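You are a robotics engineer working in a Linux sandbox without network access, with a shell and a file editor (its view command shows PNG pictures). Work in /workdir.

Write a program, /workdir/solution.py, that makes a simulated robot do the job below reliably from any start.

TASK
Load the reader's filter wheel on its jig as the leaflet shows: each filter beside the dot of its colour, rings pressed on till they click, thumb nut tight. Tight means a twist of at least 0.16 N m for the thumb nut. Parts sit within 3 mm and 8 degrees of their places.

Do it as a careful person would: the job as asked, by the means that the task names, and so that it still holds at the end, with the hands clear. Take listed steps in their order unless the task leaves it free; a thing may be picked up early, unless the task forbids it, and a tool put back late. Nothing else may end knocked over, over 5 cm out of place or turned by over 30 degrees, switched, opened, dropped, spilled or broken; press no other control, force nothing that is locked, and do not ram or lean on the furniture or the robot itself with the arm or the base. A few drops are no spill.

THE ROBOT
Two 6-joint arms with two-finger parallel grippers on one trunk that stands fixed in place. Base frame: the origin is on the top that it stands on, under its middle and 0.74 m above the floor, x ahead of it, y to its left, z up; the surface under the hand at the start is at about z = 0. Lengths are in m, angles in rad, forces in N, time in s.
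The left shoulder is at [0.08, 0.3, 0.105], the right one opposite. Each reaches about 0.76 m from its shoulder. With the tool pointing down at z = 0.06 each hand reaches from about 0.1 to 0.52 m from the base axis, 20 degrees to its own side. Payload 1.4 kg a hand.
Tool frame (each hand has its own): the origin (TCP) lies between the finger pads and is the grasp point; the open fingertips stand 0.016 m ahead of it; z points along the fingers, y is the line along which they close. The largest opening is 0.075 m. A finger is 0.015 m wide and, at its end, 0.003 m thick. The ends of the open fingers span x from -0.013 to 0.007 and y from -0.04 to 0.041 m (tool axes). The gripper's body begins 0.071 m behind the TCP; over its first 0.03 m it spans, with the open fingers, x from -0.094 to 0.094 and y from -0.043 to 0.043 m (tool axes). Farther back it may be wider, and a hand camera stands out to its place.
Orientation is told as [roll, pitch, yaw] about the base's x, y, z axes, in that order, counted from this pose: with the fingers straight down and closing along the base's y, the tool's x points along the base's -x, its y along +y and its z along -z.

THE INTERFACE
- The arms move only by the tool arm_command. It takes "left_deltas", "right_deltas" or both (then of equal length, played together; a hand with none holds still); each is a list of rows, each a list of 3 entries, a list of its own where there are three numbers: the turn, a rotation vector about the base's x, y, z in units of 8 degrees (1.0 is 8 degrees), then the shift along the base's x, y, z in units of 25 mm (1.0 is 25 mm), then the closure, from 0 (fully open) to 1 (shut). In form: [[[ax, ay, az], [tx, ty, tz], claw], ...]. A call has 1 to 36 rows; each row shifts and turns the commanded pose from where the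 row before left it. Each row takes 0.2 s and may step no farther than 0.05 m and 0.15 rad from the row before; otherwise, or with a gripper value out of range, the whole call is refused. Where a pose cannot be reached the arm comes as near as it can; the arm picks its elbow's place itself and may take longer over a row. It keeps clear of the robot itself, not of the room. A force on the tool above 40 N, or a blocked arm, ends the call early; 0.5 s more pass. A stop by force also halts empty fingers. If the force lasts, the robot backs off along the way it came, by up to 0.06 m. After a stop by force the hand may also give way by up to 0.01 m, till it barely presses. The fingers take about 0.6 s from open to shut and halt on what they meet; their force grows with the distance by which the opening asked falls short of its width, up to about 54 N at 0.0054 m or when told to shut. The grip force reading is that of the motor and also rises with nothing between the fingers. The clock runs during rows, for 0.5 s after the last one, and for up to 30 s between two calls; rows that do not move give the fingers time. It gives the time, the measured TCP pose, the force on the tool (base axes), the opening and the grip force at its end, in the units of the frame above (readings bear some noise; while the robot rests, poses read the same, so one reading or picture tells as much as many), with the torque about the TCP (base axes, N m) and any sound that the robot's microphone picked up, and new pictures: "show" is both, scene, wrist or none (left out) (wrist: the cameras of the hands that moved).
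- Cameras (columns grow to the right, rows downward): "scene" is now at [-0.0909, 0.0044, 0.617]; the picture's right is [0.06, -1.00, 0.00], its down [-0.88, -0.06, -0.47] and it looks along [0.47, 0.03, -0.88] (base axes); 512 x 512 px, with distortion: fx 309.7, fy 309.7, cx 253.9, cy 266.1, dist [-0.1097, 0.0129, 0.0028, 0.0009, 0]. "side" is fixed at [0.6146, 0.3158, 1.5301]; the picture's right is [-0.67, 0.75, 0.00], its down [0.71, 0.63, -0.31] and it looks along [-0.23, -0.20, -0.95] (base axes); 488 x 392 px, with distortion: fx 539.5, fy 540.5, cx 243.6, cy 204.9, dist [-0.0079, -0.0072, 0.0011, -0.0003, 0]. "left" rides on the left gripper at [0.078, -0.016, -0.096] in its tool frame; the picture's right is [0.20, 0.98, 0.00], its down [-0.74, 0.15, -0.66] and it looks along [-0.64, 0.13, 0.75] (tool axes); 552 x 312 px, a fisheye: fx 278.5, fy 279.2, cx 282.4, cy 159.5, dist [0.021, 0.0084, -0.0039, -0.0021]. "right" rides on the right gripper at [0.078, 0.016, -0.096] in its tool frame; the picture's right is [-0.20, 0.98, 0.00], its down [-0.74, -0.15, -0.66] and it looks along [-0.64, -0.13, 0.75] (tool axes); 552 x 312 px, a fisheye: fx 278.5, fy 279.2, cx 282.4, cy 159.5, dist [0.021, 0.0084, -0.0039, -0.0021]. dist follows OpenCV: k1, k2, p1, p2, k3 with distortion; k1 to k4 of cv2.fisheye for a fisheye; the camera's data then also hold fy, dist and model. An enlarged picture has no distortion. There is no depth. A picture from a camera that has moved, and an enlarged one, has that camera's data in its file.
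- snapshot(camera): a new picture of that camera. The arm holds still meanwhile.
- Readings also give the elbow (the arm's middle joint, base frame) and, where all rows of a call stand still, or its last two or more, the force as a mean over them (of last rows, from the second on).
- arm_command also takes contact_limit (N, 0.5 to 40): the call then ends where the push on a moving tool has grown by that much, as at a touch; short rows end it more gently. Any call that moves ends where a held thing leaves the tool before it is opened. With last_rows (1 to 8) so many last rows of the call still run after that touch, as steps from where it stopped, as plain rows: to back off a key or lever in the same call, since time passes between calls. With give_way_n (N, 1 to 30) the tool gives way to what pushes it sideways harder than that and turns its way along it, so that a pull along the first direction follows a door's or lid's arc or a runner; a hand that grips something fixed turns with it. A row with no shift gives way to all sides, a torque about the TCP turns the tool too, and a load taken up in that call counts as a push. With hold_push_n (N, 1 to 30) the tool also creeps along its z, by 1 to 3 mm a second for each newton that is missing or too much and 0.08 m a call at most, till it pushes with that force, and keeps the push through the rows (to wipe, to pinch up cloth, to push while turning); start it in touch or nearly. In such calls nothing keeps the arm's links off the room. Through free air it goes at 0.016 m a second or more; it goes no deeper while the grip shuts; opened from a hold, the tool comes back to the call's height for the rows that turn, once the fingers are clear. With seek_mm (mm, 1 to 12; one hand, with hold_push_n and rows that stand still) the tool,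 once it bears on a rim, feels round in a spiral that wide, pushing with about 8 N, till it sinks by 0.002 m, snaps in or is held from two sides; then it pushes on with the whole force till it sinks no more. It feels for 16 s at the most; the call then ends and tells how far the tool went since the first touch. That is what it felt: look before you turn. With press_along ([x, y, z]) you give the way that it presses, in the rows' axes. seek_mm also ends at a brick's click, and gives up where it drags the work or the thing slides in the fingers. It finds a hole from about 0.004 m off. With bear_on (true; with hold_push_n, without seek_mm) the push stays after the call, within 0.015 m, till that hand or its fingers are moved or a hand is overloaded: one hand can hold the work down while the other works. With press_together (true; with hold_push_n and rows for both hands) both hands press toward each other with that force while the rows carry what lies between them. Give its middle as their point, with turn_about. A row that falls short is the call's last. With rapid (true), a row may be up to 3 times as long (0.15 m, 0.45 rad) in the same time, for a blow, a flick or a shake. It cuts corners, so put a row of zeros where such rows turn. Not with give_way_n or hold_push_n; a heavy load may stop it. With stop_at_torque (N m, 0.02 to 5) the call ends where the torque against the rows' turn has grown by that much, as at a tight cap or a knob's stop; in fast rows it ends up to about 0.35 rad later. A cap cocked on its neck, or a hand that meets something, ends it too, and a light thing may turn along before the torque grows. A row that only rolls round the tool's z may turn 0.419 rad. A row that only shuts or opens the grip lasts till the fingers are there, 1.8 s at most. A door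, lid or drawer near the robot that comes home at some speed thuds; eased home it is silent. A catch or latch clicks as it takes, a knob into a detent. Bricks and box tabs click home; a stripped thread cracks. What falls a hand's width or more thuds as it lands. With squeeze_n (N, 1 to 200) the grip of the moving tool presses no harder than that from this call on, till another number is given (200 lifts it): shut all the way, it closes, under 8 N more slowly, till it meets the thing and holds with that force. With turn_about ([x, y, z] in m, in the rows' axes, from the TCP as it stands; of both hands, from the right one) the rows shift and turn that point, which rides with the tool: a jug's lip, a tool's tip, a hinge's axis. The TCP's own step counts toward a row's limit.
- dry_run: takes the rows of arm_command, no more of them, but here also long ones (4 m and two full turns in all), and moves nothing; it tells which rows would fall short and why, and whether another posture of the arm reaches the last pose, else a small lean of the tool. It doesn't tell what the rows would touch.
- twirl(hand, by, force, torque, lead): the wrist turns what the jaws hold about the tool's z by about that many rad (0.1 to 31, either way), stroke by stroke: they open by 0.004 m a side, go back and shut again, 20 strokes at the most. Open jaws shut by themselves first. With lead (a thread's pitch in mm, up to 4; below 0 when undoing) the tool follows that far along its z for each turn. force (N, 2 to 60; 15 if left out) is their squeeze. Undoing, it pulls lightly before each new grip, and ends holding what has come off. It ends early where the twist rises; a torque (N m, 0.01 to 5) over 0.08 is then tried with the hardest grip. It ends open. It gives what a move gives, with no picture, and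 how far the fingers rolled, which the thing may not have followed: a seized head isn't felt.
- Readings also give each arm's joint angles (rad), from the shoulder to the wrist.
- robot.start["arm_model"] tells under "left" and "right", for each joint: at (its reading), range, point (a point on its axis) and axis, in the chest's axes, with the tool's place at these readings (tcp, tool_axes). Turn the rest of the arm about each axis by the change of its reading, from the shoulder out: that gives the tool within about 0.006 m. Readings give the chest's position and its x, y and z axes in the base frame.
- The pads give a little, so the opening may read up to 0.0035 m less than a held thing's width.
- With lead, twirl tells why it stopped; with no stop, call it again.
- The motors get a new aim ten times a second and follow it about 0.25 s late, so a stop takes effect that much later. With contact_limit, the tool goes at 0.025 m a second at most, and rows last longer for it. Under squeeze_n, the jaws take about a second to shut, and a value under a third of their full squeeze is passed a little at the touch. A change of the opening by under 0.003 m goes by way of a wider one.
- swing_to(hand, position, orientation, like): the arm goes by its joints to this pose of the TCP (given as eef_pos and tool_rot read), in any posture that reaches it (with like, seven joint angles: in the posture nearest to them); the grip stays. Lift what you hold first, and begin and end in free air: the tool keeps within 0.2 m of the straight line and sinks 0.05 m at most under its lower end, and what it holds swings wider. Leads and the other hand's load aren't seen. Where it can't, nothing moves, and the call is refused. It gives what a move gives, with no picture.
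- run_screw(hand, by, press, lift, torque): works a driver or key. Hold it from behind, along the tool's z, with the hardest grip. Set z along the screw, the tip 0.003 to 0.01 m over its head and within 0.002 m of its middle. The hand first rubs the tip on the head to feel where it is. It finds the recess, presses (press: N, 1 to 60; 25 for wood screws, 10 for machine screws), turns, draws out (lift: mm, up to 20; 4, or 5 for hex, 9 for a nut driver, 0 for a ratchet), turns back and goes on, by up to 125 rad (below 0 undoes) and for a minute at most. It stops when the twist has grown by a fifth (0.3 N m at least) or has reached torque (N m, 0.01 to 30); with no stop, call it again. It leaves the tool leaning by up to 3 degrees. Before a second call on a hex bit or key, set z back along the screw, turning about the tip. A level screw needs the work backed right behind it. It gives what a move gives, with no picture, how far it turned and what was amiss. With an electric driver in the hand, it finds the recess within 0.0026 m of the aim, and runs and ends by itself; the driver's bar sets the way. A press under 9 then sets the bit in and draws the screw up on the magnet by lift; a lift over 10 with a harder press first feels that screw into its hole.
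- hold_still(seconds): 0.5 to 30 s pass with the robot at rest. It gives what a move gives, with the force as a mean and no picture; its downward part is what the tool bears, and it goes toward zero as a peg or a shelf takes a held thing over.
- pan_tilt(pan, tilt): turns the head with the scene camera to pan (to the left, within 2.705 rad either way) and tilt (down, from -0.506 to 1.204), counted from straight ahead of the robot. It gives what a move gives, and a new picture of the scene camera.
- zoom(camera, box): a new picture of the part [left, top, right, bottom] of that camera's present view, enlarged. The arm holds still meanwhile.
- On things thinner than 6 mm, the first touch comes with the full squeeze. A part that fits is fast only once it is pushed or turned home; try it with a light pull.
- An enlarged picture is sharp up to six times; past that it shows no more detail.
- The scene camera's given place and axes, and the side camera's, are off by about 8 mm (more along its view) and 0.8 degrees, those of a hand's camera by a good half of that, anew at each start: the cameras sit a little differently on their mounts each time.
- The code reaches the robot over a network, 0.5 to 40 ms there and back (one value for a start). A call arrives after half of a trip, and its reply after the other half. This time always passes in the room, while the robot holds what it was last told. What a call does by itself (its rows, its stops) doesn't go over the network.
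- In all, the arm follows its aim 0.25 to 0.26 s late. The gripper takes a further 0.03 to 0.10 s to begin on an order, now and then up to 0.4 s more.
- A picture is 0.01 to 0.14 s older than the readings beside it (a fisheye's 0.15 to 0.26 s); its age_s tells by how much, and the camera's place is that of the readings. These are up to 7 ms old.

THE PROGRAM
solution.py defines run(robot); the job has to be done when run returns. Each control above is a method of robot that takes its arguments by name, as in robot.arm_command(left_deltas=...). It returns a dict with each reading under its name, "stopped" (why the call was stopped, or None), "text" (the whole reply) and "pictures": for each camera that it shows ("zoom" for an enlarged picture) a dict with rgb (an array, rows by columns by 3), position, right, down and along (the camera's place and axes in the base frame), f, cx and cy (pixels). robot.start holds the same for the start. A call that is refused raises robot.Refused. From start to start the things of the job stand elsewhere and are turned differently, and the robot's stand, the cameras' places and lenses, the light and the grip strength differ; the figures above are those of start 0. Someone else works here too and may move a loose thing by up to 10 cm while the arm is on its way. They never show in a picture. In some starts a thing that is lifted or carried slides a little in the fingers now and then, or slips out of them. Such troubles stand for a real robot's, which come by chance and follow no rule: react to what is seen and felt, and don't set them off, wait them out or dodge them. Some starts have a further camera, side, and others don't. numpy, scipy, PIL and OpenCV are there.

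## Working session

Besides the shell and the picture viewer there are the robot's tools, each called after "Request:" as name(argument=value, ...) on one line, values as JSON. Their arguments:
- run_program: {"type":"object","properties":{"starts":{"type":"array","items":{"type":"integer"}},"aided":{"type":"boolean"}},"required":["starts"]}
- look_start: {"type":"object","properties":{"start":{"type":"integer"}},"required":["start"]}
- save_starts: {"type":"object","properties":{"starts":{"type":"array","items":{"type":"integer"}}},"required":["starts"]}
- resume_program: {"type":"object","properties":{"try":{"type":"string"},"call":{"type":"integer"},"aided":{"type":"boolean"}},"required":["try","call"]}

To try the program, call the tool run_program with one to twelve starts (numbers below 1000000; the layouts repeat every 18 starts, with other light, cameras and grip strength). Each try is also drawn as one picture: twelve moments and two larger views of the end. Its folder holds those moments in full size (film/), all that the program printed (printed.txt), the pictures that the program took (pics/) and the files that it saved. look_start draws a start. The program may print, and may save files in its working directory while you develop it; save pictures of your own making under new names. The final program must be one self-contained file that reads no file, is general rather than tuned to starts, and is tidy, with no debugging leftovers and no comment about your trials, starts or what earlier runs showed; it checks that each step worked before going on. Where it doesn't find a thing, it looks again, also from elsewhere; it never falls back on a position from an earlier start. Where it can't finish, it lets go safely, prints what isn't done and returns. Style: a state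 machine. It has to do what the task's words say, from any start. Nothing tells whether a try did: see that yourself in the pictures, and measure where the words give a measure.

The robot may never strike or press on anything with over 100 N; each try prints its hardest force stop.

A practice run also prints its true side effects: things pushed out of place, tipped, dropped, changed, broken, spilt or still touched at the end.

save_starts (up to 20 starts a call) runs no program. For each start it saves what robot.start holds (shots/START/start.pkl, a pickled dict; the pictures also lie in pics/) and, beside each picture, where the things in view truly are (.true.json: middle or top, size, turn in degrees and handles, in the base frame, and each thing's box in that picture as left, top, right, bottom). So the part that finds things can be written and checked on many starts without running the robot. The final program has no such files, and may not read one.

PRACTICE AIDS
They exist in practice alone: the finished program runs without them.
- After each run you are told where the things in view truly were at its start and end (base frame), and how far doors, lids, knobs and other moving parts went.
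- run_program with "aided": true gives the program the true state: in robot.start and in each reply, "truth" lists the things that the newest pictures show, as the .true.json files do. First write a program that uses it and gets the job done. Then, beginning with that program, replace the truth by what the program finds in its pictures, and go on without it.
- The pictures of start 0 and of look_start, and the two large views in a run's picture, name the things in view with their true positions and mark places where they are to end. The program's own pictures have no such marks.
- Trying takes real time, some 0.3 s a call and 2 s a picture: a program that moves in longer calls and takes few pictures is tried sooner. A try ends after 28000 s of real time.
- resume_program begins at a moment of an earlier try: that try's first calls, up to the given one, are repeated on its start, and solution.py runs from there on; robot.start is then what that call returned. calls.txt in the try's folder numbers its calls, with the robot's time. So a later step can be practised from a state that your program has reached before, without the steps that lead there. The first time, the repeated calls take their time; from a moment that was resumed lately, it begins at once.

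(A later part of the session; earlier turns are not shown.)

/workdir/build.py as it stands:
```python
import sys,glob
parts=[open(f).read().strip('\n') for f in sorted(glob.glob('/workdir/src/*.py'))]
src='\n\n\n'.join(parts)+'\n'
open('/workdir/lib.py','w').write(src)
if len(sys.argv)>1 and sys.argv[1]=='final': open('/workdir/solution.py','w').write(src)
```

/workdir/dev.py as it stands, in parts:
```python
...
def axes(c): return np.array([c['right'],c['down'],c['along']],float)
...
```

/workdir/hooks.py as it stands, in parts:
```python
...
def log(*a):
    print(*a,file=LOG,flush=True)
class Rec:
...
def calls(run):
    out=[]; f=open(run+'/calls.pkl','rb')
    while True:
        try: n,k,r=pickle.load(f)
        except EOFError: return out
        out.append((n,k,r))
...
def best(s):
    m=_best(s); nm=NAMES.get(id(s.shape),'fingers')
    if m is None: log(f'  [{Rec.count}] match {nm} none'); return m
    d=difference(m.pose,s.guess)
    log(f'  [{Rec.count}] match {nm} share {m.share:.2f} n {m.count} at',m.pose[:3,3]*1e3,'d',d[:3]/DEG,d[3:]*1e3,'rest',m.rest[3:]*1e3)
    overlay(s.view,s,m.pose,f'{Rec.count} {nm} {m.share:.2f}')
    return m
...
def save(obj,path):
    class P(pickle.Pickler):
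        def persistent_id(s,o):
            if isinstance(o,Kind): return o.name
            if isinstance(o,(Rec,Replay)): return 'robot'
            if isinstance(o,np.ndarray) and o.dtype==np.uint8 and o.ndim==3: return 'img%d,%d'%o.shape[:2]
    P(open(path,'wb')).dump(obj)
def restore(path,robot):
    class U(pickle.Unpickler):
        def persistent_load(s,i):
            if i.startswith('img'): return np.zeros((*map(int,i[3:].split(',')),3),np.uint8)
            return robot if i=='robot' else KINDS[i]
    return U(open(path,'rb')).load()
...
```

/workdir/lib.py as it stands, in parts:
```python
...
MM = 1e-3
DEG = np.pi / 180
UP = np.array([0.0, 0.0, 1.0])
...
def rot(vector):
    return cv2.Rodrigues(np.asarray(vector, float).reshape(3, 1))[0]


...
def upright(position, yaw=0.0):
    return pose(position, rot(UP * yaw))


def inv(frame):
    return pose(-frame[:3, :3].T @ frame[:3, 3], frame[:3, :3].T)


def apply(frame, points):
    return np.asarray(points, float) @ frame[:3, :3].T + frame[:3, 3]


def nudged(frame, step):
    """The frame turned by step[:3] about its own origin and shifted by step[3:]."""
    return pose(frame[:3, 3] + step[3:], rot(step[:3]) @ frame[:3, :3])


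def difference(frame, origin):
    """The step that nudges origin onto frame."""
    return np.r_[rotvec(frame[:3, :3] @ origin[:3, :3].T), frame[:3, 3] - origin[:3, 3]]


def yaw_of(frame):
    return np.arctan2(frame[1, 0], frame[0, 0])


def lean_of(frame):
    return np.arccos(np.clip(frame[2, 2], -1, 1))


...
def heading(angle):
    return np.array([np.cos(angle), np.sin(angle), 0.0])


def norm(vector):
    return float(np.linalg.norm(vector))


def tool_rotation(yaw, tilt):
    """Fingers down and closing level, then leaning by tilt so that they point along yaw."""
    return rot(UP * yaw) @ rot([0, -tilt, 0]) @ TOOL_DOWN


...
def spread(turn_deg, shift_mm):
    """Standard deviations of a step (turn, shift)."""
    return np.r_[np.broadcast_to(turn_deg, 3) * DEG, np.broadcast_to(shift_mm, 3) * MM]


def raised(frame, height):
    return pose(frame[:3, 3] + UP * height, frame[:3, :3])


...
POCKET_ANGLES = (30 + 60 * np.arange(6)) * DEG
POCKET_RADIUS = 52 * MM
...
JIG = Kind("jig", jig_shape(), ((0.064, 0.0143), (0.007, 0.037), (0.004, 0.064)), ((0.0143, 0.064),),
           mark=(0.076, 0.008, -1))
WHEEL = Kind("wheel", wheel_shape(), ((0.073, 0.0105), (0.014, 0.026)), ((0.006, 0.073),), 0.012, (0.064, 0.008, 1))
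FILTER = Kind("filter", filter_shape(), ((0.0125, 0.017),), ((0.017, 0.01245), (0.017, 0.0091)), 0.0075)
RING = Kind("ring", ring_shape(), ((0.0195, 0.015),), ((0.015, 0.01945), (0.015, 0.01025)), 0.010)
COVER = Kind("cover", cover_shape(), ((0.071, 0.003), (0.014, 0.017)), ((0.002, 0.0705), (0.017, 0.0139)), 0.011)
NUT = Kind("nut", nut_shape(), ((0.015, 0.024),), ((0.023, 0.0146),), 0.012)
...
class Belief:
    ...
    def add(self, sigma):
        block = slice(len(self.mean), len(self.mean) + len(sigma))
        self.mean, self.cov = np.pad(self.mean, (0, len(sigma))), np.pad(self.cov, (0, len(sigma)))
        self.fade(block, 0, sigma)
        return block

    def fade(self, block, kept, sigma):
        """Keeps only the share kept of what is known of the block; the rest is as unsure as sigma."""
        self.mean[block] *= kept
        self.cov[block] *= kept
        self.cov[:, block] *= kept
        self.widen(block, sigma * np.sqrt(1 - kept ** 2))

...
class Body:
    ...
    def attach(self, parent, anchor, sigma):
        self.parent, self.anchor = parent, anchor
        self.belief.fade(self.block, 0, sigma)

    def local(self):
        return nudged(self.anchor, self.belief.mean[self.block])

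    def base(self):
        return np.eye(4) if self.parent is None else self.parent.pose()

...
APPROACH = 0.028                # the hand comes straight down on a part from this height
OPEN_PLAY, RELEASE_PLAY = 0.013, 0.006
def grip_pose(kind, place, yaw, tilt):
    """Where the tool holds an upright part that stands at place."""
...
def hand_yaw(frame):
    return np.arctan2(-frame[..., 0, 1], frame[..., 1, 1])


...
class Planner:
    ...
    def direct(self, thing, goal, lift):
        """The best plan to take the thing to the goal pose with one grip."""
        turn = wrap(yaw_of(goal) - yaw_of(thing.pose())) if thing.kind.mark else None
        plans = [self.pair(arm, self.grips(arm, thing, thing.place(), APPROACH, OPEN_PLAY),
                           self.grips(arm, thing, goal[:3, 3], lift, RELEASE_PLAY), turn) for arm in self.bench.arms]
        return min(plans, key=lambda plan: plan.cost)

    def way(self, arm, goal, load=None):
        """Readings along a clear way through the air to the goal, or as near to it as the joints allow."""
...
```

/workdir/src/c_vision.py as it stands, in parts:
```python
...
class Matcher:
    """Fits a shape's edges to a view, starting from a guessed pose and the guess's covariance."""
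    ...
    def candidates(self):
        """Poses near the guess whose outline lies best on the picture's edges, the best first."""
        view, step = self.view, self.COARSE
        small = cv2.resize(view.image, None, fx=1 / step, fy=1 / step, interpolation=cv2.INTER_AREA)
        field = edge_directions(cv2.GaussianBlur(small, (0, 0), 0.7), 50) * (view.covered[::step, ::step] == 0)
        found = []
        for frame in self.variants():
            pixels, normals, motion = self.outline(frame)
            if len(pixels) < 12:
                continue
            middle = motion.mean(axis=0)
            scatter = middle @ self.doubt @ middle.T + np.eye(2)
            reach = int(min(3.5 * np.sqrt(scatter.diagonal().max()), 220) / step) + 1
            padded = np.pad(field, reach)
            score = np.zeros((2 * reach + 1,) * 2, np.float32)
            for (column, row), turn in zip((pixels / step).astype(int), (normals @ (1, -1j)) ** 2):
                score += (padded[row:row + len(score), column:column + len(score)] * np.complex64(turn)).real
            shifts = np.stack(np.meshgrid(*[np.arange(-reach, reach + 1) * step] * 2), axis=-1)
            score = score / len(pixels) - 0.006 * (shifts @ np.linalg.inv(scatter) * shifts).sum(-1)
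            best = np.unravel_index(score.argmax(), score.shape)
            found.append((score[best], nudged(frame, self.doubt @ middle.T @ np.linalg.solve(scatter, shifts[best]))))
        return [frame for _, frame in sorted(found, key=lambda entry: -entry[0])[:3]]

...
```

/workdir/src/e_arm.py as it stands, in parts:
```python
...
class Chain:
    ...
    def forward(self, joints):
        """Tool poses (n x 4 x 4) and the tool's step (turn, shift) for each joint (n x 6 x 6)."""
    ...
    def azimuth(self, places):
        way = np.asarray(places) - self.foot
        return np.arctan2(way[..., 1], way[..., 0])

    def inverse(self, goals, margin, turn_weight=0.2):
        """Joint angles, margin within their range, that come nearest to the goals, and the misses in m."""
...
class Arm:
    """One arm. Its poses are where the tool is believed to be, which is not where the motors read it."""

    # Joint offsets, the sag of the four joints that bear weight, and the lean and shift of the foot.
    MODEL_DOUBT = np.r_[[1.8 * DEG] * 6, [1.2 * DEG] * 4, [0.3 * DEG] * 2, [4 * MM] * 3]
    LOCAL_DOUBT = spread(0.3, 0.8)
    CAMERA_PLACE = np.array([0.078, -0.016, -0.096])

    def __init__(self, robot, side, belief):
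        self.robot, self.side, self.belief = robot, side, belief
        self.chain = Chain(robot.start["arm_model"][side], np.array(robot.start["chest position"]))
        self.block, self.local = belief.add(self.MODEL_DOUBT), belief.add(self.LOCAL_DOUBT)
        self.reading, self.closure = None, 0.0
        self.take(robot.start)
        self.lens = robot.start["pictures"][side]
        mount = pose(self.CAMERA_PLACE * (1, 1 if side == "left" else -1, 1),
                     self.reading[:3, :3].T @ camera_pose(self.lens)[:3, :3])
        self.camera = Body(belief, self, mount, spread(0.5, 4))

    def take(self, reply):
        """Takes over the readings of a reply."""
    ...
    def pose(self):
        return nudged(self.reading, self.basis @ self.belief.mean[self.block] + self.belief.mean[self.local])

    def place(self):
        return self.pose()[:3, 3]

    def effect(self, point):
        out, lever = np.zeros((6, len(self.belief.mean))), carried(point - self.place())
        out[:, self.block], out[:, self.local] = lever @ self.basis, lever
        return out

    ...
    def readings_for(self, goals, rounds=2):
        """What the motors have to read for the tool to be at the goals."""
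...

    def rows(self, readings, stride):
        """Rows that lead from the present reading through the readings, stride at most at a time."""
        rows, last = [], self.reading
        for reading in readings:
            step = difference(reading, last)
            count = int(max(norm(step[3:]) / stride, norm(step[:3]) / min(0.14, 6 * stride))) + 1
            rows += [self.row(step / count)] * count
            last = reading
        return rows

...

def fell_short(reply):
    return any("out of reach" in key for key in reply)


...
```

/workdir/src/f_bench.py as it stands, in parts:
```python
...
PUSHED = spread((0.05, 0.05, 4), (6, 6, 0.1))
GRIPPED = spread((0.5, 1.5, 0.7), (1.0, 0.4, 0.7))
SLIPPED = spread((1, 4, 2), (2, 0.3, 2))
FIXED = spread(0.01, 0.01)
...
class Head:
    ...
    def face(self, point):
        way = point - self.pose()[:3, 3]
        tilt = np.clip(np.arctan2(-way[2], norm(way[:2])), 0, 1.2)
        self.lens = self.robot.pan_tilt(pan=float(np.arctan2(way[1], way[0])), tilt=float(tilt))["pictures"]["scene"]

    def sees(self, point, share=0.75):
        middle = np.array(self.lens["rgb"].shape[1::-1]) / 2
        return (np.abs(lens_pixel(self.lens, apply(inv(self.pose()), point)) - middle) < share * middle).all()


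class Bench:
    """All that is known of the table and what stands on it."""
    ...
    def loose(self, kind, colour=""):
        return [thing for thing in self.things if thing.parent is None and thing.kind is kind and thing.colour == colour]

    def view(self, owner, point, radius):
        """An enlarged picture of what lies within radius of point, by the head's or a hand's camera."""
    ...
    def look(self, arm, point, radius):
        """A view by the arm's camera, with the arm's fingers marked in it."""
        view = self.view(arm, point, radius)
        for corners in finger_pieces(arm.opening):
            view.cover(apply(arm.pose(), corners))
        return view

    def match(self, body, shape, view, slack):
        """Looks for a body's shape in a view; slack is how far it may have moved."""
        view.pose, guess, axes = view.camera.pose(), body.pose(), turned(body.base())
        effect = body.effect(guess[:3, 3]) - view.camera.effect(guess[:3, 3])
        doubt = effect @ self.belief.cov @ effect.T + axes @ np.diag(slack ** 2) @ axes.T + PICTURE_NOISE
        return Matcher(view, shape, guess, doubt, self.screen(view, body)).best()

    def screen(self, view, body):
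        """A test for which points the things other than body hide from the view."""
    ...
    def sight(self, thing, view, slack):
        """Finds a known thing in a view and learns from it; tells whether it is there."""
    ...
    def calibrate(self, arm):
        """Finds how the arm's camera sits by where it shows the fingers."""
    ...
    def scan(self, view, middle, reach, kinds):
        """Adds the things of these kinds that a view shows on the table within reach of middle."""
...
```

```bash
cd /workdir && cat runs/014_start0/log.txt | cut -c1-420
```

```text
cmd [ 0.  0. 25.] read-cmd [-0.5  0.1  0.1] seen-cmd [-0.   1.3  0.7] seen-read [-0.03  0.02  0.03] [0.5 1.2 0.6] 0.73
cmd [ 0.  1. 25.] read-cmd [ 1.  -0.1  1.7] seen-cmd [1.6 0.3 2.6] seen-read [-0.11  0.01 -0.14] [0.6 0.4 0.9] 0.73
cmd [ 0.  2. 25.] read-cmd [ 0.8 -0.2  1.8] seen-cmd [ 1.5 -0.1  2.3] seen-read [-0.1   0.09 -0.13] [0.7 0.1 0.5] 0.71
cmd [ 0.  3. 25.] read-cmd [-0.2  0.1  0.3] seen-cmd [0.2 0.  0.3] seen-read [-0.06  0.07 -0.2 ] [ 0.4 -0.1 -0.1] 0.74
cmd [ 0.  4. 25.] read-cmd [0.4 0.7 0.2] seen-cmd [0.7 0.5 0.3] seen-read [-0.04  0.1  -0.19] [ 0.3 -0.2  0.1] 0.73
cmd [ 0.  5. 25.] read-cmd [ 0.1  0.7 -0.1] seen-cmd [ 0.3  0.7 -0.1] seen-read [-0.02  0.15 -0.2 ] [0.2 0.  0. ] 0.78
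cmd [ 0.  4. 25.] read-cmd [0.6 0.6 1.2] seen-cmd [0.9 1.7 1.5] seen-read [-0.01  0.04 -0.08] [0.3 1.1 0.3] 0.74
cmd [ 0.  3. 25.] read-cmd [0.9 0.7 1.4] seen-cmd [1.  2.7 1.6] seen-read [-0.03  0.12 -0.01] [0.1 2.1 0.2] 0.75
cmd [ 0.  2. 25.] read-cmd [0.9 1.7 1.4] seen-cmd [1.  3.7 1.6] seen-read [-0.03  0.12 -0.01] [0.1 2.1 0.2] 0.76
cmd [ 0.  1. 25.] read-cmd [0.9 1.  1.4] seen-cmd [1.  3.8 1.5] seen-read [-0.02  0.07  0.13] [0.1 2.7 0.1] 0.74
cmd [ 0.  0. 25.] read-cmd [0.7 1.6 1.3] seen-cmd [1.  3.9 1.5] seen-read [-0.05  0.08  0.11] [0.3 2.3 0.2] 0.75
cmd [ 0. -1. 25.] read-cmd [0.6 1.3 1.1] seen-cmd [0.9 3.9 1.6] seen-read [-0.11  0.13  0.09] [0.3 2.5 0.5] 0.71
cmd [ 0. -2. 25.] read-cmd [0.6 1.4 1.3] seen-cmd [0.9 3.7 1.6] seen-read [-0.14  0.14  0.07] [0.3 2.3 0.2] 0.74
cmd [ 0. -3. 25.] read-cmd [0.4 0.9 1. ] seen-cmd [0.7 3.4 1.4] seen-read [-0.09  0.08  0.11] [0.3 2.5 0.3] 0.67
cmd [ 0. -2. 25.] read-cmd [ 0.2  0.6 -0.2] seen-cmd [ 0.2  2.3 -0.2] seen-read [-0.04  0.11  0.03] [ 0.   1.8 -0. ] 0.75
cmd [ 0. -1. 25.] read-cmd [0.3 0.8 0. ] seen-cmd [ 0.2  1.3 -0.3] seen-read [-0.03  0.12 -0.09] [-0.1  0.5 -0.3] 0.75
cmd [ 0.  0. 25.] read-cmd [0.1 0.5 0. ] seen-cmd [ 0.2  0.4 -0.3] seen-read [-0.01  0.11 -0.11] [ 0.1 -0.2 -0.3] 0.75
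cmd [ 0.  1. 25.] read-cmd [ 1.3 -0.1  2.5] seen-cmd [ 1.9 -0.4  3.2] seen-read [-0.07  0.01 -0.23] [ 0.6 -0.3  0.7] 0.73
cmd [ 0.  2. 25.] read-cmd [0.3 0.7 0.3] seen-cmd [0.8 0.3 0.5] seen-read [-0.12  0.09 -0.24] [ 0.5 -0.3  0.2] 0.75
cmd [ 0.  3. 25.] read-cmd [0.3 0.6 0.3] seen-cmd [0.8 0.4 0.5] seen-read [-0.08  0.11 -0.2 ] [ 0.5 -0.2  0.2] 0.73
long
cmd [ 0. 18. 25.] read-cmd [1.4 1.4 2.5] seen-cmd [2.7 2.  3.3] seen-read [-0.12 -0.02 -0.19] [1.3 0.6 0.8] 0.76
cmd [ 0.  3. 25.] read-cmd [-0.5  1.4  0. ] seen-cmd [ 0.3  2.9 -0.1] seen-read [-0.15  0.15 -0.03] [ 0.8  1.5 -0.1] 0.79
cmd [  0. -12.  25.] read-cmd [0.9 0.6 1.8] seen-cmd [1.3 2.2 2.4] seen-read [-0.08  0.04 -0.01] [0.4 1.6 0.6] 0.74
cmd [ 0.  3. 25.] read-cmd [0.7 1.1 0.9] seen-cmd [0.8 1.3 1. ] seen-read [-0.03  0.07 -0.2 ] [0.1 0.1 0.1] 0.76
cmd [ 0. 33. 25.] read-cmd [-0.1  2.   1.5] seen-cmd [0.4 3.6 1.5] seen-read [-0.23  0.1  -0.02] [ 0.5  1.6 -0. ] 0.74
cmd [ 0.  3. 25.] read-cmd [-0.6  0.6 -0.4] seen-cmd [-0.7  0.7 -0.7] seen-read [-0.12  0.14 -0.24] [-0.1  0.1 -0.3] 0.75
same side
cmd [ 0.  3. 25.] read-cmd [0.2 0.1 1. ] seen-cmd [-0.6 -0.3  0.3] seen-read [-0.06  0.11 -0.26] [-0.8 -0.4 -0.7] 0.74
cmd [ 0.  3. 25.] read-cmd [1.  0.1 1.4] seen-cmd [ 1.  -0.3  1.6] seen-read [-0.14  0.03 -0.18] [ 0.  -0.4  0.2] 0.73
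cmd [ 0.  4. 25.] read-cmd [0.2 0.9 0.7] seen-cmd [1.1 0.5 0.9] seen-read [-0.05  0.05 -0.23] [ 0.9 -0.4  0.1] 0.74
cmd [ 0.  3. 25.] read-cmd [1.7 0.3 2.2] seen-cmd [ 3.7 -0.1  3.3] seen-read [-0.11 -0.01 -0.18] [ 1.9 -0.4  1. ] 0.74
cmd [ 0.   3.5 25. ] read-cmd [0.9 0.4 2. ] seen-cmd [ 1.5 -0.3  2.4] seen-read [-0.06 -0.   -0.25] [ 0.7 -0.7  0.4] 0.71
cmd [ 0.  4. 25.] read-cmd [-0.3  0.7 -0.3] seen-cmd [-0.5  0.1 -0.6] seen-read [-0.05  0.07 -0.22] [-0.2 -0.6 -0.3] 0.73
cmd [ 0.  3. 25.] read-cmd [ 0.2  0.7 -0.2] seen-cmd [ 0.6  0.  -0.2] seen-read [-0.07  0.08 -0.25] [ 0.4 -0.7  0. ] 0.76
cmd [ 0.  3. 25.] read-cmd [ 0.4 -0.1  2.3] seen-cmd [ 0.8 -0.4  2.5] seen-read [-0.09  0.06 -0.15] [ 0.4 -0.4  0.2] 0.74
vertical
cmd [ 0.  3. 15.] read-cmd [-0.4  0.7 -0.2] seen-cmd [-0.4  0.5 -0.5] seen-read [ 0.02  0.1  -0.11] [ 0.  -0.2 -0.3] 0.74
cmd [0. 3. 5.] read-cmd [-0.3  0.5  0.1] seen-cmd [-0.1  0.6 -0.2] seen-read [ 0.06  0.03 -0.15] [ 0.2  0.1 -0.3] 0.78
cmd [ 0.  3. 15.] read-cmd [0.4 0.8 1.3] seen-cmd [0.3 0.7 1.3] seen-read [-0.1   0.06 -0.2 ] [-0.1 -0.  -0. ] 0.74
cmd [ 0.  3. 25.] read-cmd [0.8 1.2 3. ] seen-cmd [1.2 0.9 3.4] seen-read [-0.12 -0.11 -0.2 ] [ 0.4 -0.3  0.4] 0.75
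cmd [0. 3. 5.] read-cmd [-0.6  1.3 -0.8] seen-cmd [-0.4  0.9 -0.9] seen-read [ 0.02  0.11 -0.18] [ 0.1 -0.5 -0.1] 0.82
cmd [ 0.  3. 25.] read-cmd [0.2 0.8 3.4] seen-cmd [0.6 1.1 4. ] seen-read [-0.18 -0.01 -0.21] [0.4 0.3 0.6] 0.71
radial
cmd [ 1.  3. 25.] read-cmd [1.2 1.  1.8] seen-cmd [2.4 1.1 2.5] seen-read [-0.12 -0.06 -0.22] [1.2 0.  0.7] 0.75
cmd [ 2.  3. 25.] read-cmd [0.2 1.  1.9] seen-cmd [1.4 1.1 2.6] seen-read [-0.15 -0.06 -0.22] [1.2 0.2 0.7] 0.74
cmd [ 3.  3. 25.] read-cmd [0.1 1.4 2.1] seen-cmd [3.  1.2 2.9] seen-read [-0.15  0.12 -0.22] [ 2.9 -0.3  0.8] 0.76
cmd [ 2.  3. 25.] read-cmd [1.1 1.5 2.2] seen-cmd [4.4 1.2 4. ] seen-read [-0.13 -0.02 -0.21] [ 3.3 -0.3  1.8] 0.77
cmd [ 1.  3. 25.] read-cmd [1.2 1.2 2.6] seen-cmd [4.5 1.2 4.2] seen-read [-0.15  0.03 -0.21] [3.3 0.  1.6] 0.76
cmd [ 0.  3. 25.] read-cmd [-0.6  1.3  1.7] seen-cmd [1.9 1.2 1.7] seen-read [-0.05  0.12 -0.17] [ 2.5 -0.1  0.1] 0.76
cmd [10.  3. 25.] read-cmd [-9.7  1.  -0.2] seen-cmd [-8.5  1.2 -0.3] seen-read [-0.06  0.15 -0.19] [ 1.2  0.2 -0. ] 0.79
cmd [ 0.  3. 25.] read-cmd [-8.1  1.3  1. ] seen-cmd [-14.    1.3  -7. ] seen-read [-0.09  1.51 -0.15] [-5.9  0.  -8. ] 0.73
```

```bash
cd /workdir && python3 - <<'E'
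from hooks import *
C=calls('runs/014_start0')
t0=0
for n,k,r in C[-40:]:
    if n=='arm_command':
        extra={a:b for a,b in r.items() if 'joints allow' not in a and not a.startswith(('left_','right_')) and a not in ('time_s','text','pictures','stopped','chest position','chest axes','head pan, tilt','truth')}
        print(len(k['right_deltas']),round(r['time_s']-t0,1),np.array(r['right_joint angles'])[[0,1,3,4,5,6]]/DEG,r['right_wrist_force'],r['stopped'],extra); t0=r['time_s']
    else: print('   age',r['pictures']['zoom'].get('age_s'),r.get('time_s'))
print(C[0][2]['arm_model']['right']['range'])
E
```

```text
7 269.6 [42.91 62.68 18.28 85.03 90.41  2.81] [0.8, 0.0, 0.2] None {}
   age 0.186 None
7 2.3 [42.8  63.2  16.9  85.43 90.41  2.58] [-1.6, -1.3, 1.0] None {}
   age 0.183 None
7 2.2 [42.8  62.51 18.39 84.8  90.41  2.69] [-1.3, -0.9, 0.4] None {}
   age 0.178 None
7 2.2 [42.91 61.08 21.6  83.31 90.41  2.69] [1.4, 0.1, -0.8] None {}
   age 0.182 None
7 2.2 [42.8  62.51 18.91 84.68 90.41  2.58] [2.7, 1.2, 0.4] None {}
   age 0.176 None
7 2.2 [42.69 61.88 19.6  84.22 90.3   2.58] [-1.5, -1.4, -0.2] None {}
   age 0.181 None
5 1.8 [42.8  58.21 29.62 78.21 90.3   2.69] [-2.1, -1.6, -2.1] None {}
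   age 0.183 None
5 1.9 [42.8  56.61 35.12 74.43 90.3   2.69] [4.2, 2.5, 0.3] None {}
   age 0.179 None
5 1.9 [42.8  58.21 29.28 78.32 90.3   2.69] [1.6, 1.5, 0.7] None {}
   age 0.177 None
5 1.9 [42.8  61.99 19.19 84.4  90.3   2.69] [0.7, 0.3, 1.2] None {}
   age 0.163 None
5 1.8 [42.91 56.38 35.52 74.08 90.3   2.81] [-2.4, -1.8, -2.2] None {}
   age 0.186 None
5 1.9 [42.8  61.82 19.42 84.4  90.3   2.81] [0.2, 0.7, 2.1] None {}
   age 0.184 None
3 1.5 [42.8  62.91 17.59 85.03 90.3   2.81] [-1.6, -1.5, -0.5] None {}
   age 0.175 None
3 1.3 [42.8  62.91 17.59 85.03 90.3   2.81] [-1.0, -1.7, -0.8] None {}
   age 0.173 None
3 1.4 [42.91 63.71 15.93 85.6  90.41  2.81] [-0.6, -1.1, 1.4] None {}
   age 0.167 None
3 1.5 [42.91 63.71 15.93 85.6  90.41  2.81] [-0.8, -1.9, 0.4] None {}
   age 0.178 None
3 1.4 [42.91 63.83 15.7  86.   90.41  2.81] [-0.8, -1.0, 0.4] None {}
   age 0.188 None
3 1.5 [42.91 63.08 17.19 85.77 90.41  2.81] [2.0, 1.3, 0.0] None {}
   age 0.169 None
3 0.9 [42.8  63.08 17.82 85.2  90.41  2.81] [1.0, 0.3, -1.1] None {'right hand out of reach, approached as far as the arm can': 'row 1 (row 1: joint 4 at its end (1 is at the shoulder); short by 0.009 m and 0.0 rad)'}
   age 0.178 None
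3 1.4 [42.91 53.57 35.92 75.97 90.41  2.81] [-5.6, -5.9, -2.9] None {}
   age 0.186 None
[[-2.58309, 3.01942], [-1.53589, 2.05949], [0.0, 0.0], [0.03491, 3.05433], [-1.53589, 1.53589], [0.03491, 3.10669], [-2.05949, 2.05949]]
```

```bash
cd /workdir && python3 - <<'E'
s=open('src/e_arm.py').read()
s=s.replace('''    LOCAL_DOUBT = spread(0.3, 0.8)
''','''    LOCAL_DOUBT = spread(0.3, 0.8)
    PLAY = 0.35 * DEG           # about how far the arm can swing on its foot with the motor at rest
''')
s=s.replace('''        self.reading, self.closure = None, 0.0
        self.take(robot.start)
''','''        self.play = belief.add(np.array([self.PLAY / 2]))
        self.reading, self.closure = None, 0.0
        self.take(robot.start)
        self.command, self.samples = self.reading, 1
''')
s=s.replace('''        return nudged(self.reading, self.basis @ self.belief.mean[self.block] + self.belief.mean[self.local])
''','''        mean = self.belief.mean
        return nudged(self.reading, self.basis @ mean[self.block] + self.basis[:, :1] @ mean[self.play] + mean[self.local])
''')
s=s.replace('''        out[:, self.block], out[:, self.local] = lever @ self.basis, lever
''','''        out[:, self.block], out[:, self.play], out[:, self.local] = lever @ self.basis, lever @ self.basis[:, :1], lever
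''')
a=s.index('    def rows(self, readings, stride):'); b=s.index('def fell_short')
s=s[:a]+'''    def rows(self, readings, stride, last=None):
        """Rows that lead on from the last command through the readings, stride at most at a time."""
        rows, last = [], self.command if last is None else last
        for reading in readings:
            step = difference(reading, last)
            count = int(max(norm(step[3:]) / stride, norm(step[:3]) / min(0.14, 6 * stride))) + 1
            rows += [self.row(step / count)] * count
            last = reading
        return rows

    def row(self, step=np.zeros(6)):
        return [(step[:3] / (8 * DEG)).tolist(), (step[3:] / 0.025).tolist(), self.closure]

    def send(self, rows, **options):
        """Plays the rows and keeps track of the commanded pose; returns the last reply."""
        for first in range(0, len(rows), 36):
            batch = rows[first:first + 36]
            reply = self.take(self.robot.arm_command(**{f"{self.side}_deltas": batch}, show="none", **options))
            if reply["stopped"] or fell_short(reply) or "hold_push_n" in options:
                self.lose_track()
                return reply
            for turn, shift, _ in batch:
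                self.command = nudged(self.command, np.r_[np.multiply(turn, 8 * DEG), np.multiply(shift, 0.025)])
        return reply

    def lose_track(self):
        """After a move that the robot steered by itself, the reading is the best guess of the command."""
        self.command, self.samples = self.reading, 1
        self.loosen()

    def loosen(self):
        """The foot's joint may now be anywhere within its play."""
        self.belief.fade(self.play, 0, np.array([self.PLAY / 2]))
        self.belief.mean[self.play] = self.PLAY / 3

    def glide(self, readings, stride, snug=False):
        """Moves through free air. A snug move comes in always from the same side, which takes up the play."""
        end, swing = readings[-1], self.joints[0]
        if snug:
            about = pose(self.chain.foot) @ pose(rotation=rot(-2.2 * self.PLAY * self.chain.axes[0])) @ pose(-self.chain.foot)
            rows = self.rows([*readings[:-1], about @ end], stride) + [self.row()]
            rows += [self.row(difference(end, about @ end) / 3)] * 3
        else:
            rows = self.rows(readings, stride)
        reply = self.send(rows + [self.row()] * 2)
        if reply["stopped"] or fell_short(reply):
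            return False
        self.samples = min(self.samples + 1, 3)
        self.command = nudged(self.command, difference(self.reading, self.command) / self.samples)
        if snug:
            self.belief.fade(self.play, 0, np.array([self.PLAY / 10]))
        elif abs(self.joints[0] - swing) > self.PLAY / 2:
            self.loosen()
        return True

    def move(self, goal, stride=0.008, snug=False):
        """Moves the tool to the goal in a straight line through free air."""
        return self.glide(self.readings_for([goal]), stride, snug)

    def lower(self, depth, stride=0.003):
        """Goes straight down by depth, softly, whether or not something is in the way."""
        return self.send(self.rows([raised(self.command, -depth)], stride) + [self.row()] * 2)

    def set_opening(self, opening, **options):
        self.closure = float(np.clip(1 - opening / 0.075, 0, 1))
        self.loosen()
        return self.send([self.row()] * 2, **options)


'''+s[b:]
s=s.replace('''    def rows(self, readings, stride, last=None):''','''    def rows(self, readings, stride):''').replace("self.command if last is None else last","self.command")
open('src/e_arm.py','w').write(s)
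s=open('src/c_vision.py').read()
s=s.replace('''        return [frame for _, frame in sorted(found, key=lambda entry: -entry[0])[:3]]''','''        return [frame for _, frame in sorted(found, key=lambda entry: -entry[0])[:3]] + [self.guess]''')
open('src/c_vision.py','w').write(s)
s=open('src/f_bench.py').read()
s=s.replace('''        return Matcher(view, shape, guess, doubt, self.screen(view, body)).best()
''','''        hidden = self.screen(view, body)
        first = Matcher(view, shape, guess, doubt, hidden).best()
        if first is None or first.share > 0.65:
            return first
        second = Matcher(view, shape, guess, doubt + np.diag(spread(0.6, 2) ** 2), hidden).best()
        return second if second is not None and second.share > first.share + 0.05 else first
''')
open('src/f_bench.py','w').write(s)
E
python3 build.py
cat > ex.py <<'E'
from hooks import *
def travel(b,arm,goal,load=None,snug=True):
    return arm.glide(Planner(b).way(arm,goal,load),.035,snug)
def park(b,a):
    az=(80 if a.side=='left' else -80)*DEG
    goal=pose(a.chain.foot+.24*heading(az)+UP*.2,tool_rotation(az,0))
    mid=pose(a.chain.foot+.3*heading(az*0)+UP*.2,tool_rotation(0,10*DEG))
    up=a.chain.inverse(np.array([raised(a.reading,.07),mid,goal]),.05,.03)[0]
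    path=np.vstack([np.linspace(a.joints,up[0],3),np.linspace(up[0],up[1],12),np.linspace(up[1],up[2],14)])
    a.glide(a.chain.forward(path)[0][1:],.04)
def survey(robot):
    b=Bench(robot)
    for a in b.arms:
        log('calib',b.calibrate(a)); park(b,a)
    h=b.head; C=h.pose(); mid=C[:3,3]-C[:3,2]*C[2,3]/C[2,2]
    v=b.view(h,mid+[.1,0,0],.45); b.scan(v,mid+[.1,0,0],.45,[JIG])
    b.jig=b.loose(JIG)[0]; b.sight(b.jig,b.view(h,b.jig.place(),.13),PUSHED)
    c=b.jig.place()
    for dy in (0,-.25,.25):
        for dx in (-.18,.06):
            p=c+[dx,dy,0]
            if not h.sees(p): h.face(p)
            b.scan(b.view(h,p,.2),p,.2,[WHEEL,COVER,FILTER,RING,NUT])
    for t in b.things: log('FOUND',t.name,t.place()*1e3,round(yaw_of(t.pose())/DEG,1))
    return b
def pick(b,t,plan):
    a=plan.arm; k=t.kind; log('PICK',t.name,a.side,np.array([plan.cost,plan.tilt/DEG,plan.pick_yaw/DEG,plan.put_yaw/DEG]))
    G=lambda:grip_pose(k,t.place(),plan.pick_yaw,plan.tilt)
    a.closure=1-(k.width+OPEN_PLAY)/.075
    for o in b.arms:
        if o is not a and abs(o.chain.azimuth(o.place()))<1.3: park(b,o)
    if a.place()[2]>.16 and abs(a.chain.azimuth(a.place()))>1.2: travel(b,a,pose(a.chain.foot+[.3,0,.2],tool_rotation(0,10*DEG)),snug=False)
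    travel(b,a,raised(G(),.07)); log(b.sight(t,b.look(a,t.place()+UP*.01,k.radius+.04),PUSHED))
    travel(b,a,raised(G(),APPROACH)); log(b.sight(t,b.look(a,t.place()+UP*.01,k.radius+.015),PUSHED))
    a.move(G()); 
    e=difference(G(),a.pose()); log('grip err',e[:3]/DEG,e[3:]*1e3)
    a.set_opening(0)
    loc=inv(a.pose())@t.pose(); log('held',loc[:3,3]*1e3)
    loc[1,3]-=apply(loc,UP*(k.height-k.bite/2))[1]
    t.attach(a,loc,GRIPPED)
    a.move(raised(a.pose(),APPROACH))
    log(b.sight(t,b.look(a,t.place()+UP*.01,k.radius+.01),SLIPPED))
    log('held',t.local()[:3,3]*1e3,'lean',lean_of(t.pose())/DEG)
def goal_for(t,frame,yaw):
    H=frame@inv(t.local())
    if t.kind.mark: return H
    return frame@upright([0,0,0],yaw-hand_yaw(H))@inv(t.local())
def seat_of(i,z): return pose(POCKET_RADIUS*heading(POCKET_ANGLES[i])+UP*z)
def see(b,t,base,seat,r=.065):
    a=t.parent; v=b.look(a,t.place()+UP*.005,r); ok=b.sight(t,v,SLIPPED),b.sight(base,v,FIXED)
    e=difference(t.pose(),base.pose()@seat@upright([0,0,0],0 if t.kind.mark else yaw_of(inv(base.pose()@seat)@t.pose())))
    log('  OFF',ok,e[:3]/DEG,e[3:]*1e3,'held',t.local()[:3,3]*1e3); return e
def put(b,t,base,seat,plan,hover,gate,r=.065,tol=.6*MM):
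    a=plan.arm; S=lambda:base.pose()@seat
    G=lambda h:goal_for(t,raised(S(),h),plan.put_yaw)
    travel(b,a,G(hover),t)
    for h in (hover,gate,gate,gate,gate):
        e=see(b,t,base,seat,r)
        if h==gate and norm(e[3:5])<tol: break
        a.move(G(gate),snug=True)
    return e
def upgrade(b):
    for a in b.arms:
        if not hasattr(a,'play'): a.play=b.belief.add(np.array([Arm.PLAY/2])); a.command=a.reading; a.samples=1
    return b
E
cat > solution.py <<'E'
import sys
sys.path.insert(0,'/workdir')
from ex import *
def run(robot):
    robot=Rec(robot); robot.n=Rec.count=109; b=upgrade(restore('/workdir/runs/010_start0/ck109.pkl',robot))
    w=[t for t in b.things if t.kind is WHEEL][0]; order=['red','purple','blue','green','yellow','orange']
    for col in order:
        t=b.loose(FILTER,col)[0]; seat=seat_of(order.index(col),.003)
        plan=Planner(b).direct(t,w.pose()@seat,.03); a=plan.arm
        pick(b,t,plan)
        e=put(b,t,w,seat,plan,.03,.0115)
        a.lower(.0115); see(b,t,w,seat)
        a.set_opening(.025+RELEASE_PLAY); t.attach(w,seat,spread((.5,.5,1),(.3,.3,.5)))
        a.move(raised(a.pose(),.03))
        v=b.look(a,t.place()+UP*.01,.05); log('sight',b.sight(w,v,FIXED),b.sight(t,v,SLIPPED)); log('local',(t.local()[:3,3]-seat[:3,3])*1e3,lean_of(t.local())/DEG)
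    save(b,f'ck{Rec.count}.pkl')
    seat=seat_of(0,.008)
    t=min(b.loose(RING),key=lambda t:norm(t.place()-[.4,-.14,0]))
    plan=Planner(b).direct(t,w.pose()@seat,.035); a=plan.arm
    pick(b,t,plan)
    e=put(b,t,w,seat,plan,.035,.016)
    save(b,f'ck{Rec.count}.pkl')
    a.lower(.011); see(b,t,w,seat)
    a.lower(.005); see(b,t,w,seat)
    for f in (5,10,15,20):
        r=a.send([a.row()]*8,hold_push_n=f,press_along=[0,0,-1]); see(b,t,w,seat)
E
```

```text
(no output)
```

Request:
resume_program(try="runs/010_start0", call=109)

```text
start 0: the program ran to its end; ended at 487 s after 162 calls; force stops 0; side effects: wheel ring is still touched; picture: runs/015_start0/film.png
truly, at the start (base frame, m): filter wheel middle [0.215, 0.226, 0.013], turned -70.0 degrees; purple filter middle [0.323, -0.171, 0.009], turned -94.0 degrees; blue filter middle [0.172, 0.016, 0.009], turned -176.0 degrees; green filter middle [0.301, -0.293, 0.009], turned -134.0 degrees; yellow filter middle [0.296, -0.218, 0.009], turned -156.0 degrees; orange filter middle [0.179, -0.111, 0.009], turned -31.0 degrees; red filter middle [0.209, -0.055, 0.009], turned -135.0 degrees; dust cover middle [0.475, 0.35, 0.009], turned 66.0 degrees; retaining ring middle [0.406, -0.138, 0.008], turned -6.0 degrees; retaining ring middle [0.397, -0.203, 0.008], turned -101.0 degrees; retaining ring middle [0.416, -0.308, 0.008], turned -70.0 degrees; retaining ring middle [0.488, -0.029, 0.008], turned 19.0 degrees; retaining ring middle [0.466, -0.174, 0.008], turned -5.0 degrees; retaining ring middle [0.564, -0.239, 0.008], turned -28.0 degrees; thumb nut middle [0.479, 0.153, 0.012], turned -127.0 degrees; red sample tube middle [0.268, -0.431, 0.065], turned -90.0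 degrees
truly, at the end (base frame, m): filter wheel middle [0.387, 0.02, 0.027], turned -91.0 degrees; purple filter middle [0.386, -0.032, 0.026], turned -94.0 degrees; blue filter middle [0.432, -0.007, 0.026], turned -145.0 degrees; green filter middle [0.432, 0.046, 0.026], turned -93.0 degrees; yellow filter middle [0.387, 0.072, 0.026], turned -127.0 degrees; orange filter middle [0.342, 0.046, 0.026], turned -2.0 degrees; red filter middle [0.341, -0.006, 0.026], turned -115.0 degrees; dust cover middle [0.475, 0.35, 0.009], turned 66.0 degrees; retaining ring middle [0.341, -0.006, 0.03], turned 15.0 degrees; retaining ring middle [0.397, -0.203, 0.008], turned -101.0 degrees; retaining ring middle [0.488, -0.029, 0.008], turned 19.0 degrees; retaining ring middle [0.466, -0.174, 0.008], turned -5.0 degrees; retaining ring middle [0.564, -0.239, 0.008], turned -28.0 degrees; thumb nut middle [0.479, 0.153, 0.012], turned -127.0 degrees; wheel leaflet middle [0.623, 0.02, 0.133], turned -90.0 degrees; red sample tube middle [0.268, -0.431, 0.065], turned -90.0 degrees
```

```bash
cd /workdir && grep -E "PICK|OFF|local|grip err|False" runs/015_start0/log.txt | cut -c1-200; tail -32 runs/015_start0/log.txt | grep -v "match" | cut -c1-330; ls runs/015_start0
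```

```text
PICK red filter left [  0.68   0.   -70.   -50.  ]
grip err [-0.07  0.04 -0.12] [-0.32 -0.57 -1.12]
  OFF (True, True) [-0.14 -0.18  0.  ] [ 0.    0.71 30.27] held [-1.91  0.16 26.7 ]
  OFF (True, True) [-0.25 -0.31  0.  ] [ 0.56  0.15 12.16] held [-1.91  0.17 26.61]
  OFF (True, True) [-0.41 -0.39  0.  ] [0.03 0.08 0.57] held [-1.88  0.17 26.52]
local [ 0.18 -0.15 -0.13] 0.49272491279849123
PICK purple filter right [ 0.81  4.   30.   30.  ]
grip err [ 0.03 -0.   -0.18] [ 0.06 -0.69 -0.69]
  OFF (True, True) [-0.05 -0.15  0.  ] [ 0.44  1.19 29.98] held [ 0.04  0.09 26.27]
  OFF (True, True) [-0.25 -0.05  0.  ] [-0.44 -0.29 10.88] held [ 0.04  0.07 26.28]
  OFF (True, True) [-0.26 -0.18  0.  ] [-0.05  0.37  0.61] held [ 0.05  0.06 26.29]
local [ 0.32 -0.07 -0.04] 0.44977561765500873
PICK blue filter left [  0.87   8.   -70.   -40.  ]
grip err [-0.07 -0.04  0.07] [ 0.66  0.65 -0.88]
  OFF (True, True) [-0.81 -1.81 -0.01] [-2.64  0.66 28.03] held [ 1.1   0.13 26.97]
  OFF (True, True) [-0.16 -0.44  0.  ] [ 0.77  0.4  11.73] held [ 0.8  0.2 27.3]
  OFF (True, True) [-0.14 -0.14  0.  ] [ 0.65  0.03 12.  ] held [ 0.68  0.23 27.43]
  OFF (True, True) [ 0.05  0.13 -0.  ] [-0.96 -0.01 10.39] held [ 0.64  0.25 27.48]
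  OFF (True, True) [ 0.04  0.08 -0.  ] [ 0.13 -0.61 10.91] held [ 0.6   0.27 27.52]
  OFF (True, True) [ 0.21  0.08 -0.  ] [ 0.2  -0.25 -0.59] held [ 0.62  0.27 27.5 ]
sight False False
local [0. 0. 0.] 0.0
PICK green filter right [ 1.15 16.    0.   40.  ]
grip err [ 0.02  0.13 -0.1 ] [ 0.28 -0.32 -0.45]
  OFF (True, True) [-0.22 -0.03  0.  ] [ 0.63  0.43 29.64] held [ 2.67 -0.01 26.7 ]
  OFF (True, True) [ 0.08 -0.1  -0.  ] [ 1.43  0.18 11.89] held [ 2.69 -0.02 26.71]
  OFF (True, True) [-0.16  0.15  0.  ] [-0.15 -0.5  10.24] held [ 2.7  -0.03 26.71]
  OFF (True, True) [-0.06  0.03  0.  ] [0.38 0.47 0.17] held [ 2.7  -0.03 26.71]
local [ 0.08 -0.13  0.45] 0.4168271292517565
PICK yellow filter right [ 1.12 16.   20.   50.  ]
grip err [ 0.05 -0.03  0.04] [-0.43 -0.91 -0.63]
  OFF (True, True) [ 0.1  -0.36  0.  ] [ 1.5   0.77 30.26] held [ 3.6   0.08 26.98]
  OFF (True, True) [-0.17 -0.07  0.  ] [ 1.08  0.2  11.06] held [ 3.61  0.09 26.97]
  OFF (True, True) [-0.07  0.01  0.  ] [ 0.41  0.52 11.54] held [ 3.62  0.1  26.97]
  OFF (True, True) [-0.01  0.17 -0.  ] [ 0.53 -0.98  9.47] held [ 3.62  0.1  26.97]
  OFF (True, True) [ 0.03  0.15 -0.  ] [ 0.57  1.01 12.53] held [ 3.63  0.1  26.97]
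  OFF (True, True) [-0.2  -0.04  0.  ] [-0.14  0.43  0.22] held [ 3.63  0.1  26.97]
local [ 0.2   0.07 -0.18] 0.4793651441856021
PICK orange filter left [  0.53   0.   -70.   -40.  ]
grip err [-0.8  -0.35 -0.17] [ 1.89 -2.76 -0.85]
  OFF (True, True) [-1.73 -2.31 -0.01] [-1.17  1.65 28.67] held [-5.07  0.19 25.56]
  OFF (True, True) [ 0.15 -0.38 -0.  ] [-0.64  0.69 11.92] held [-5.19  0.23 25.71]
  OFF (True, True) [ 0.14  0.07 -0.  ] [-1.07  1.08 10.51] held [-5.19  0.23 25.72]
  OFF (True, True) [ 0.06 -0.14 -0.  ] [-0.25  0.49 11.32] held [-5.2   0.24 25.73]
  OFF (True, True) [ 0.01 -0.34  0.  ] [ 0.44 -0.17  0.59] held [-5.2   0.24 25.74]
local [ 0.12 -0.15 -0.55] 0.7421373267011999
PICK ring right [ 0.76  4.   30.   50.  ]
grip err [-0.11  0.02 -0.14] [ 0.26 -0.39 -0.56]
  OFF (True, True) [-0.39  0.24  0.  ] [-0.22  1.32 34.87] held [ 0.14  0.12 21.71]
  OFF (True, True) [-0.25  0.05  0.  ] [-0.37 -0.62 16.14] held [ 0.19  0.13 21.65]
  OFF (True, True) [-0.28  0.12  0.  ] [-0.17  0.28 15.53] held [ 0.23  0.14 21.61]
  OFF (True, True) [-0.26  0.16  0.  ] [-0.46 -0.01  5.34] held [ 0.27  0.15 21.57]
  OFF (True, True) [-0.11  0.03  0.  ] [-0.14  0.72  1.38] held [ 0.29  0.15 21.55]
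  OFF (True, True) [-0.15 -0.14  0.  ] [ 0.25  0.59 -0.57] held [ 0.27  0.14 21.58]
  OFF (True, True) [-0.11 -0.26  0.  ] [ 0.43  0.68 -0.75] held [ 0.26  0.12 21.61]
  OFF (True, True) [-0.04 -0.38  0.  ] [ 0.48  0.69 -0.81] held [ 0.25  0.11 21.63]
  OFF (True, True) [-0.72 -0.31  0.  ] [ 0.8   0.87 -1.22] held [ 0.2  -0.02 21.85]
  OFF (True, True) [-0.25  0.05  0.  ] [-0.37 -0.62 16.14] held [ 0.19  0.13 21.65]
[258] t=472.5 right rows 7 {} at [336.4   -1.97  59.52] yaw 50 lean 4.2 open 37.1 F [ 1.7  1.1 -0.1] M [0.02, 0.01, -0.01]  
  OFF (True, True) [-0.28  0.12  0.  ] [-0.17  0.28 15.53] held [ 0.23  0.14 21.61]
[260] t=474.6 right rows 6 {} at [336.34  -2.56  49.19] yaw 50 lean 4.2 open 37.1 F [0.9 0.7 0.1] M [-0.01, 0.03, -0.02]  
  OFF (True, True) [-0.26  0.16  0.  ] [-0.46 -0.01  5.34] held [ 0.27  0.15 21.57]
[262] t=476.6 right rows 4 {} at [336.21  -1.5   45.25] yaw 50 lean 4.4 open 37.1 F [0.  0.2 1.2] M [-0.01, 0.04, 0.03]  
  OFF (True, True) [-0.11  0.03  0.  ] [-0.14  0.72  1.38] held [ 0.29  0.15 21.55]
[264] t=479.2 right rows 8 {'hold_push_n': 5, 'press_along': [0, 0, -1]} at [336.    -1.42  42.88] yaw 50 lean 4.5 open 37.1 F [-3.8 -4.1  1.2] M [-0.04, -0.08, -0.03]  {'heard': 'snap'}
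  OFF (True, True) [-0.15 -0.14  0.  ] [ 0.25  0.59 -0.57] held [ 0.27  0.14 21.58]
[266] t=481.7 right rows 8 {'hold_push_n': 10, 'press_along': [0, 0, -1]} at [336.1   -1.25  42.74] yaw 50 lean 4.7 open 37.1 F [ 2.6  0.9 11.3] M [0.0, 0.0, -0.02]  
  OFF (True, True) [-0.11 -0.26  0.  ] [ 0.43  0.68 -0.75] held [ 0.26  0.12 21.61]
[268] t=484.3 right rows 8 {'hold_push_n': 15, 'press_along': [0, 0, -1]} at [336.37  -1.68  42.63] yaw 50 lean 4.9 open 37.1 F [ 2.6  3.4 17.4] M [-0.02, 0.05, -0.02]  
  OFF (True, True) [-0.04 -0.38  0.  ] [ 0.48  0.69 -0.81] held [ 0.25  0.11 21.63]
[270] t=486.7 right rows 8 {'hold_push_n': 20, 'press_along': [0, 0, -1]} at [336.13  -1.06  42.2 ] yaw 50 lean 5.1 open 37.1 F [ 1.6  1.2 20.8] M [0.02, 0.04, 0.0]  
  OFF (True, True) [-0.72 -0.31  0.  ] [ 0.8   0.87 -1.22] held [ 0.2  -0.02 21.85]
calls.pkl
calls.txt
ck243.pkl
ck259.pkl
film
film.png
log.txt
ov
pics
printed.txt
solution.py
```

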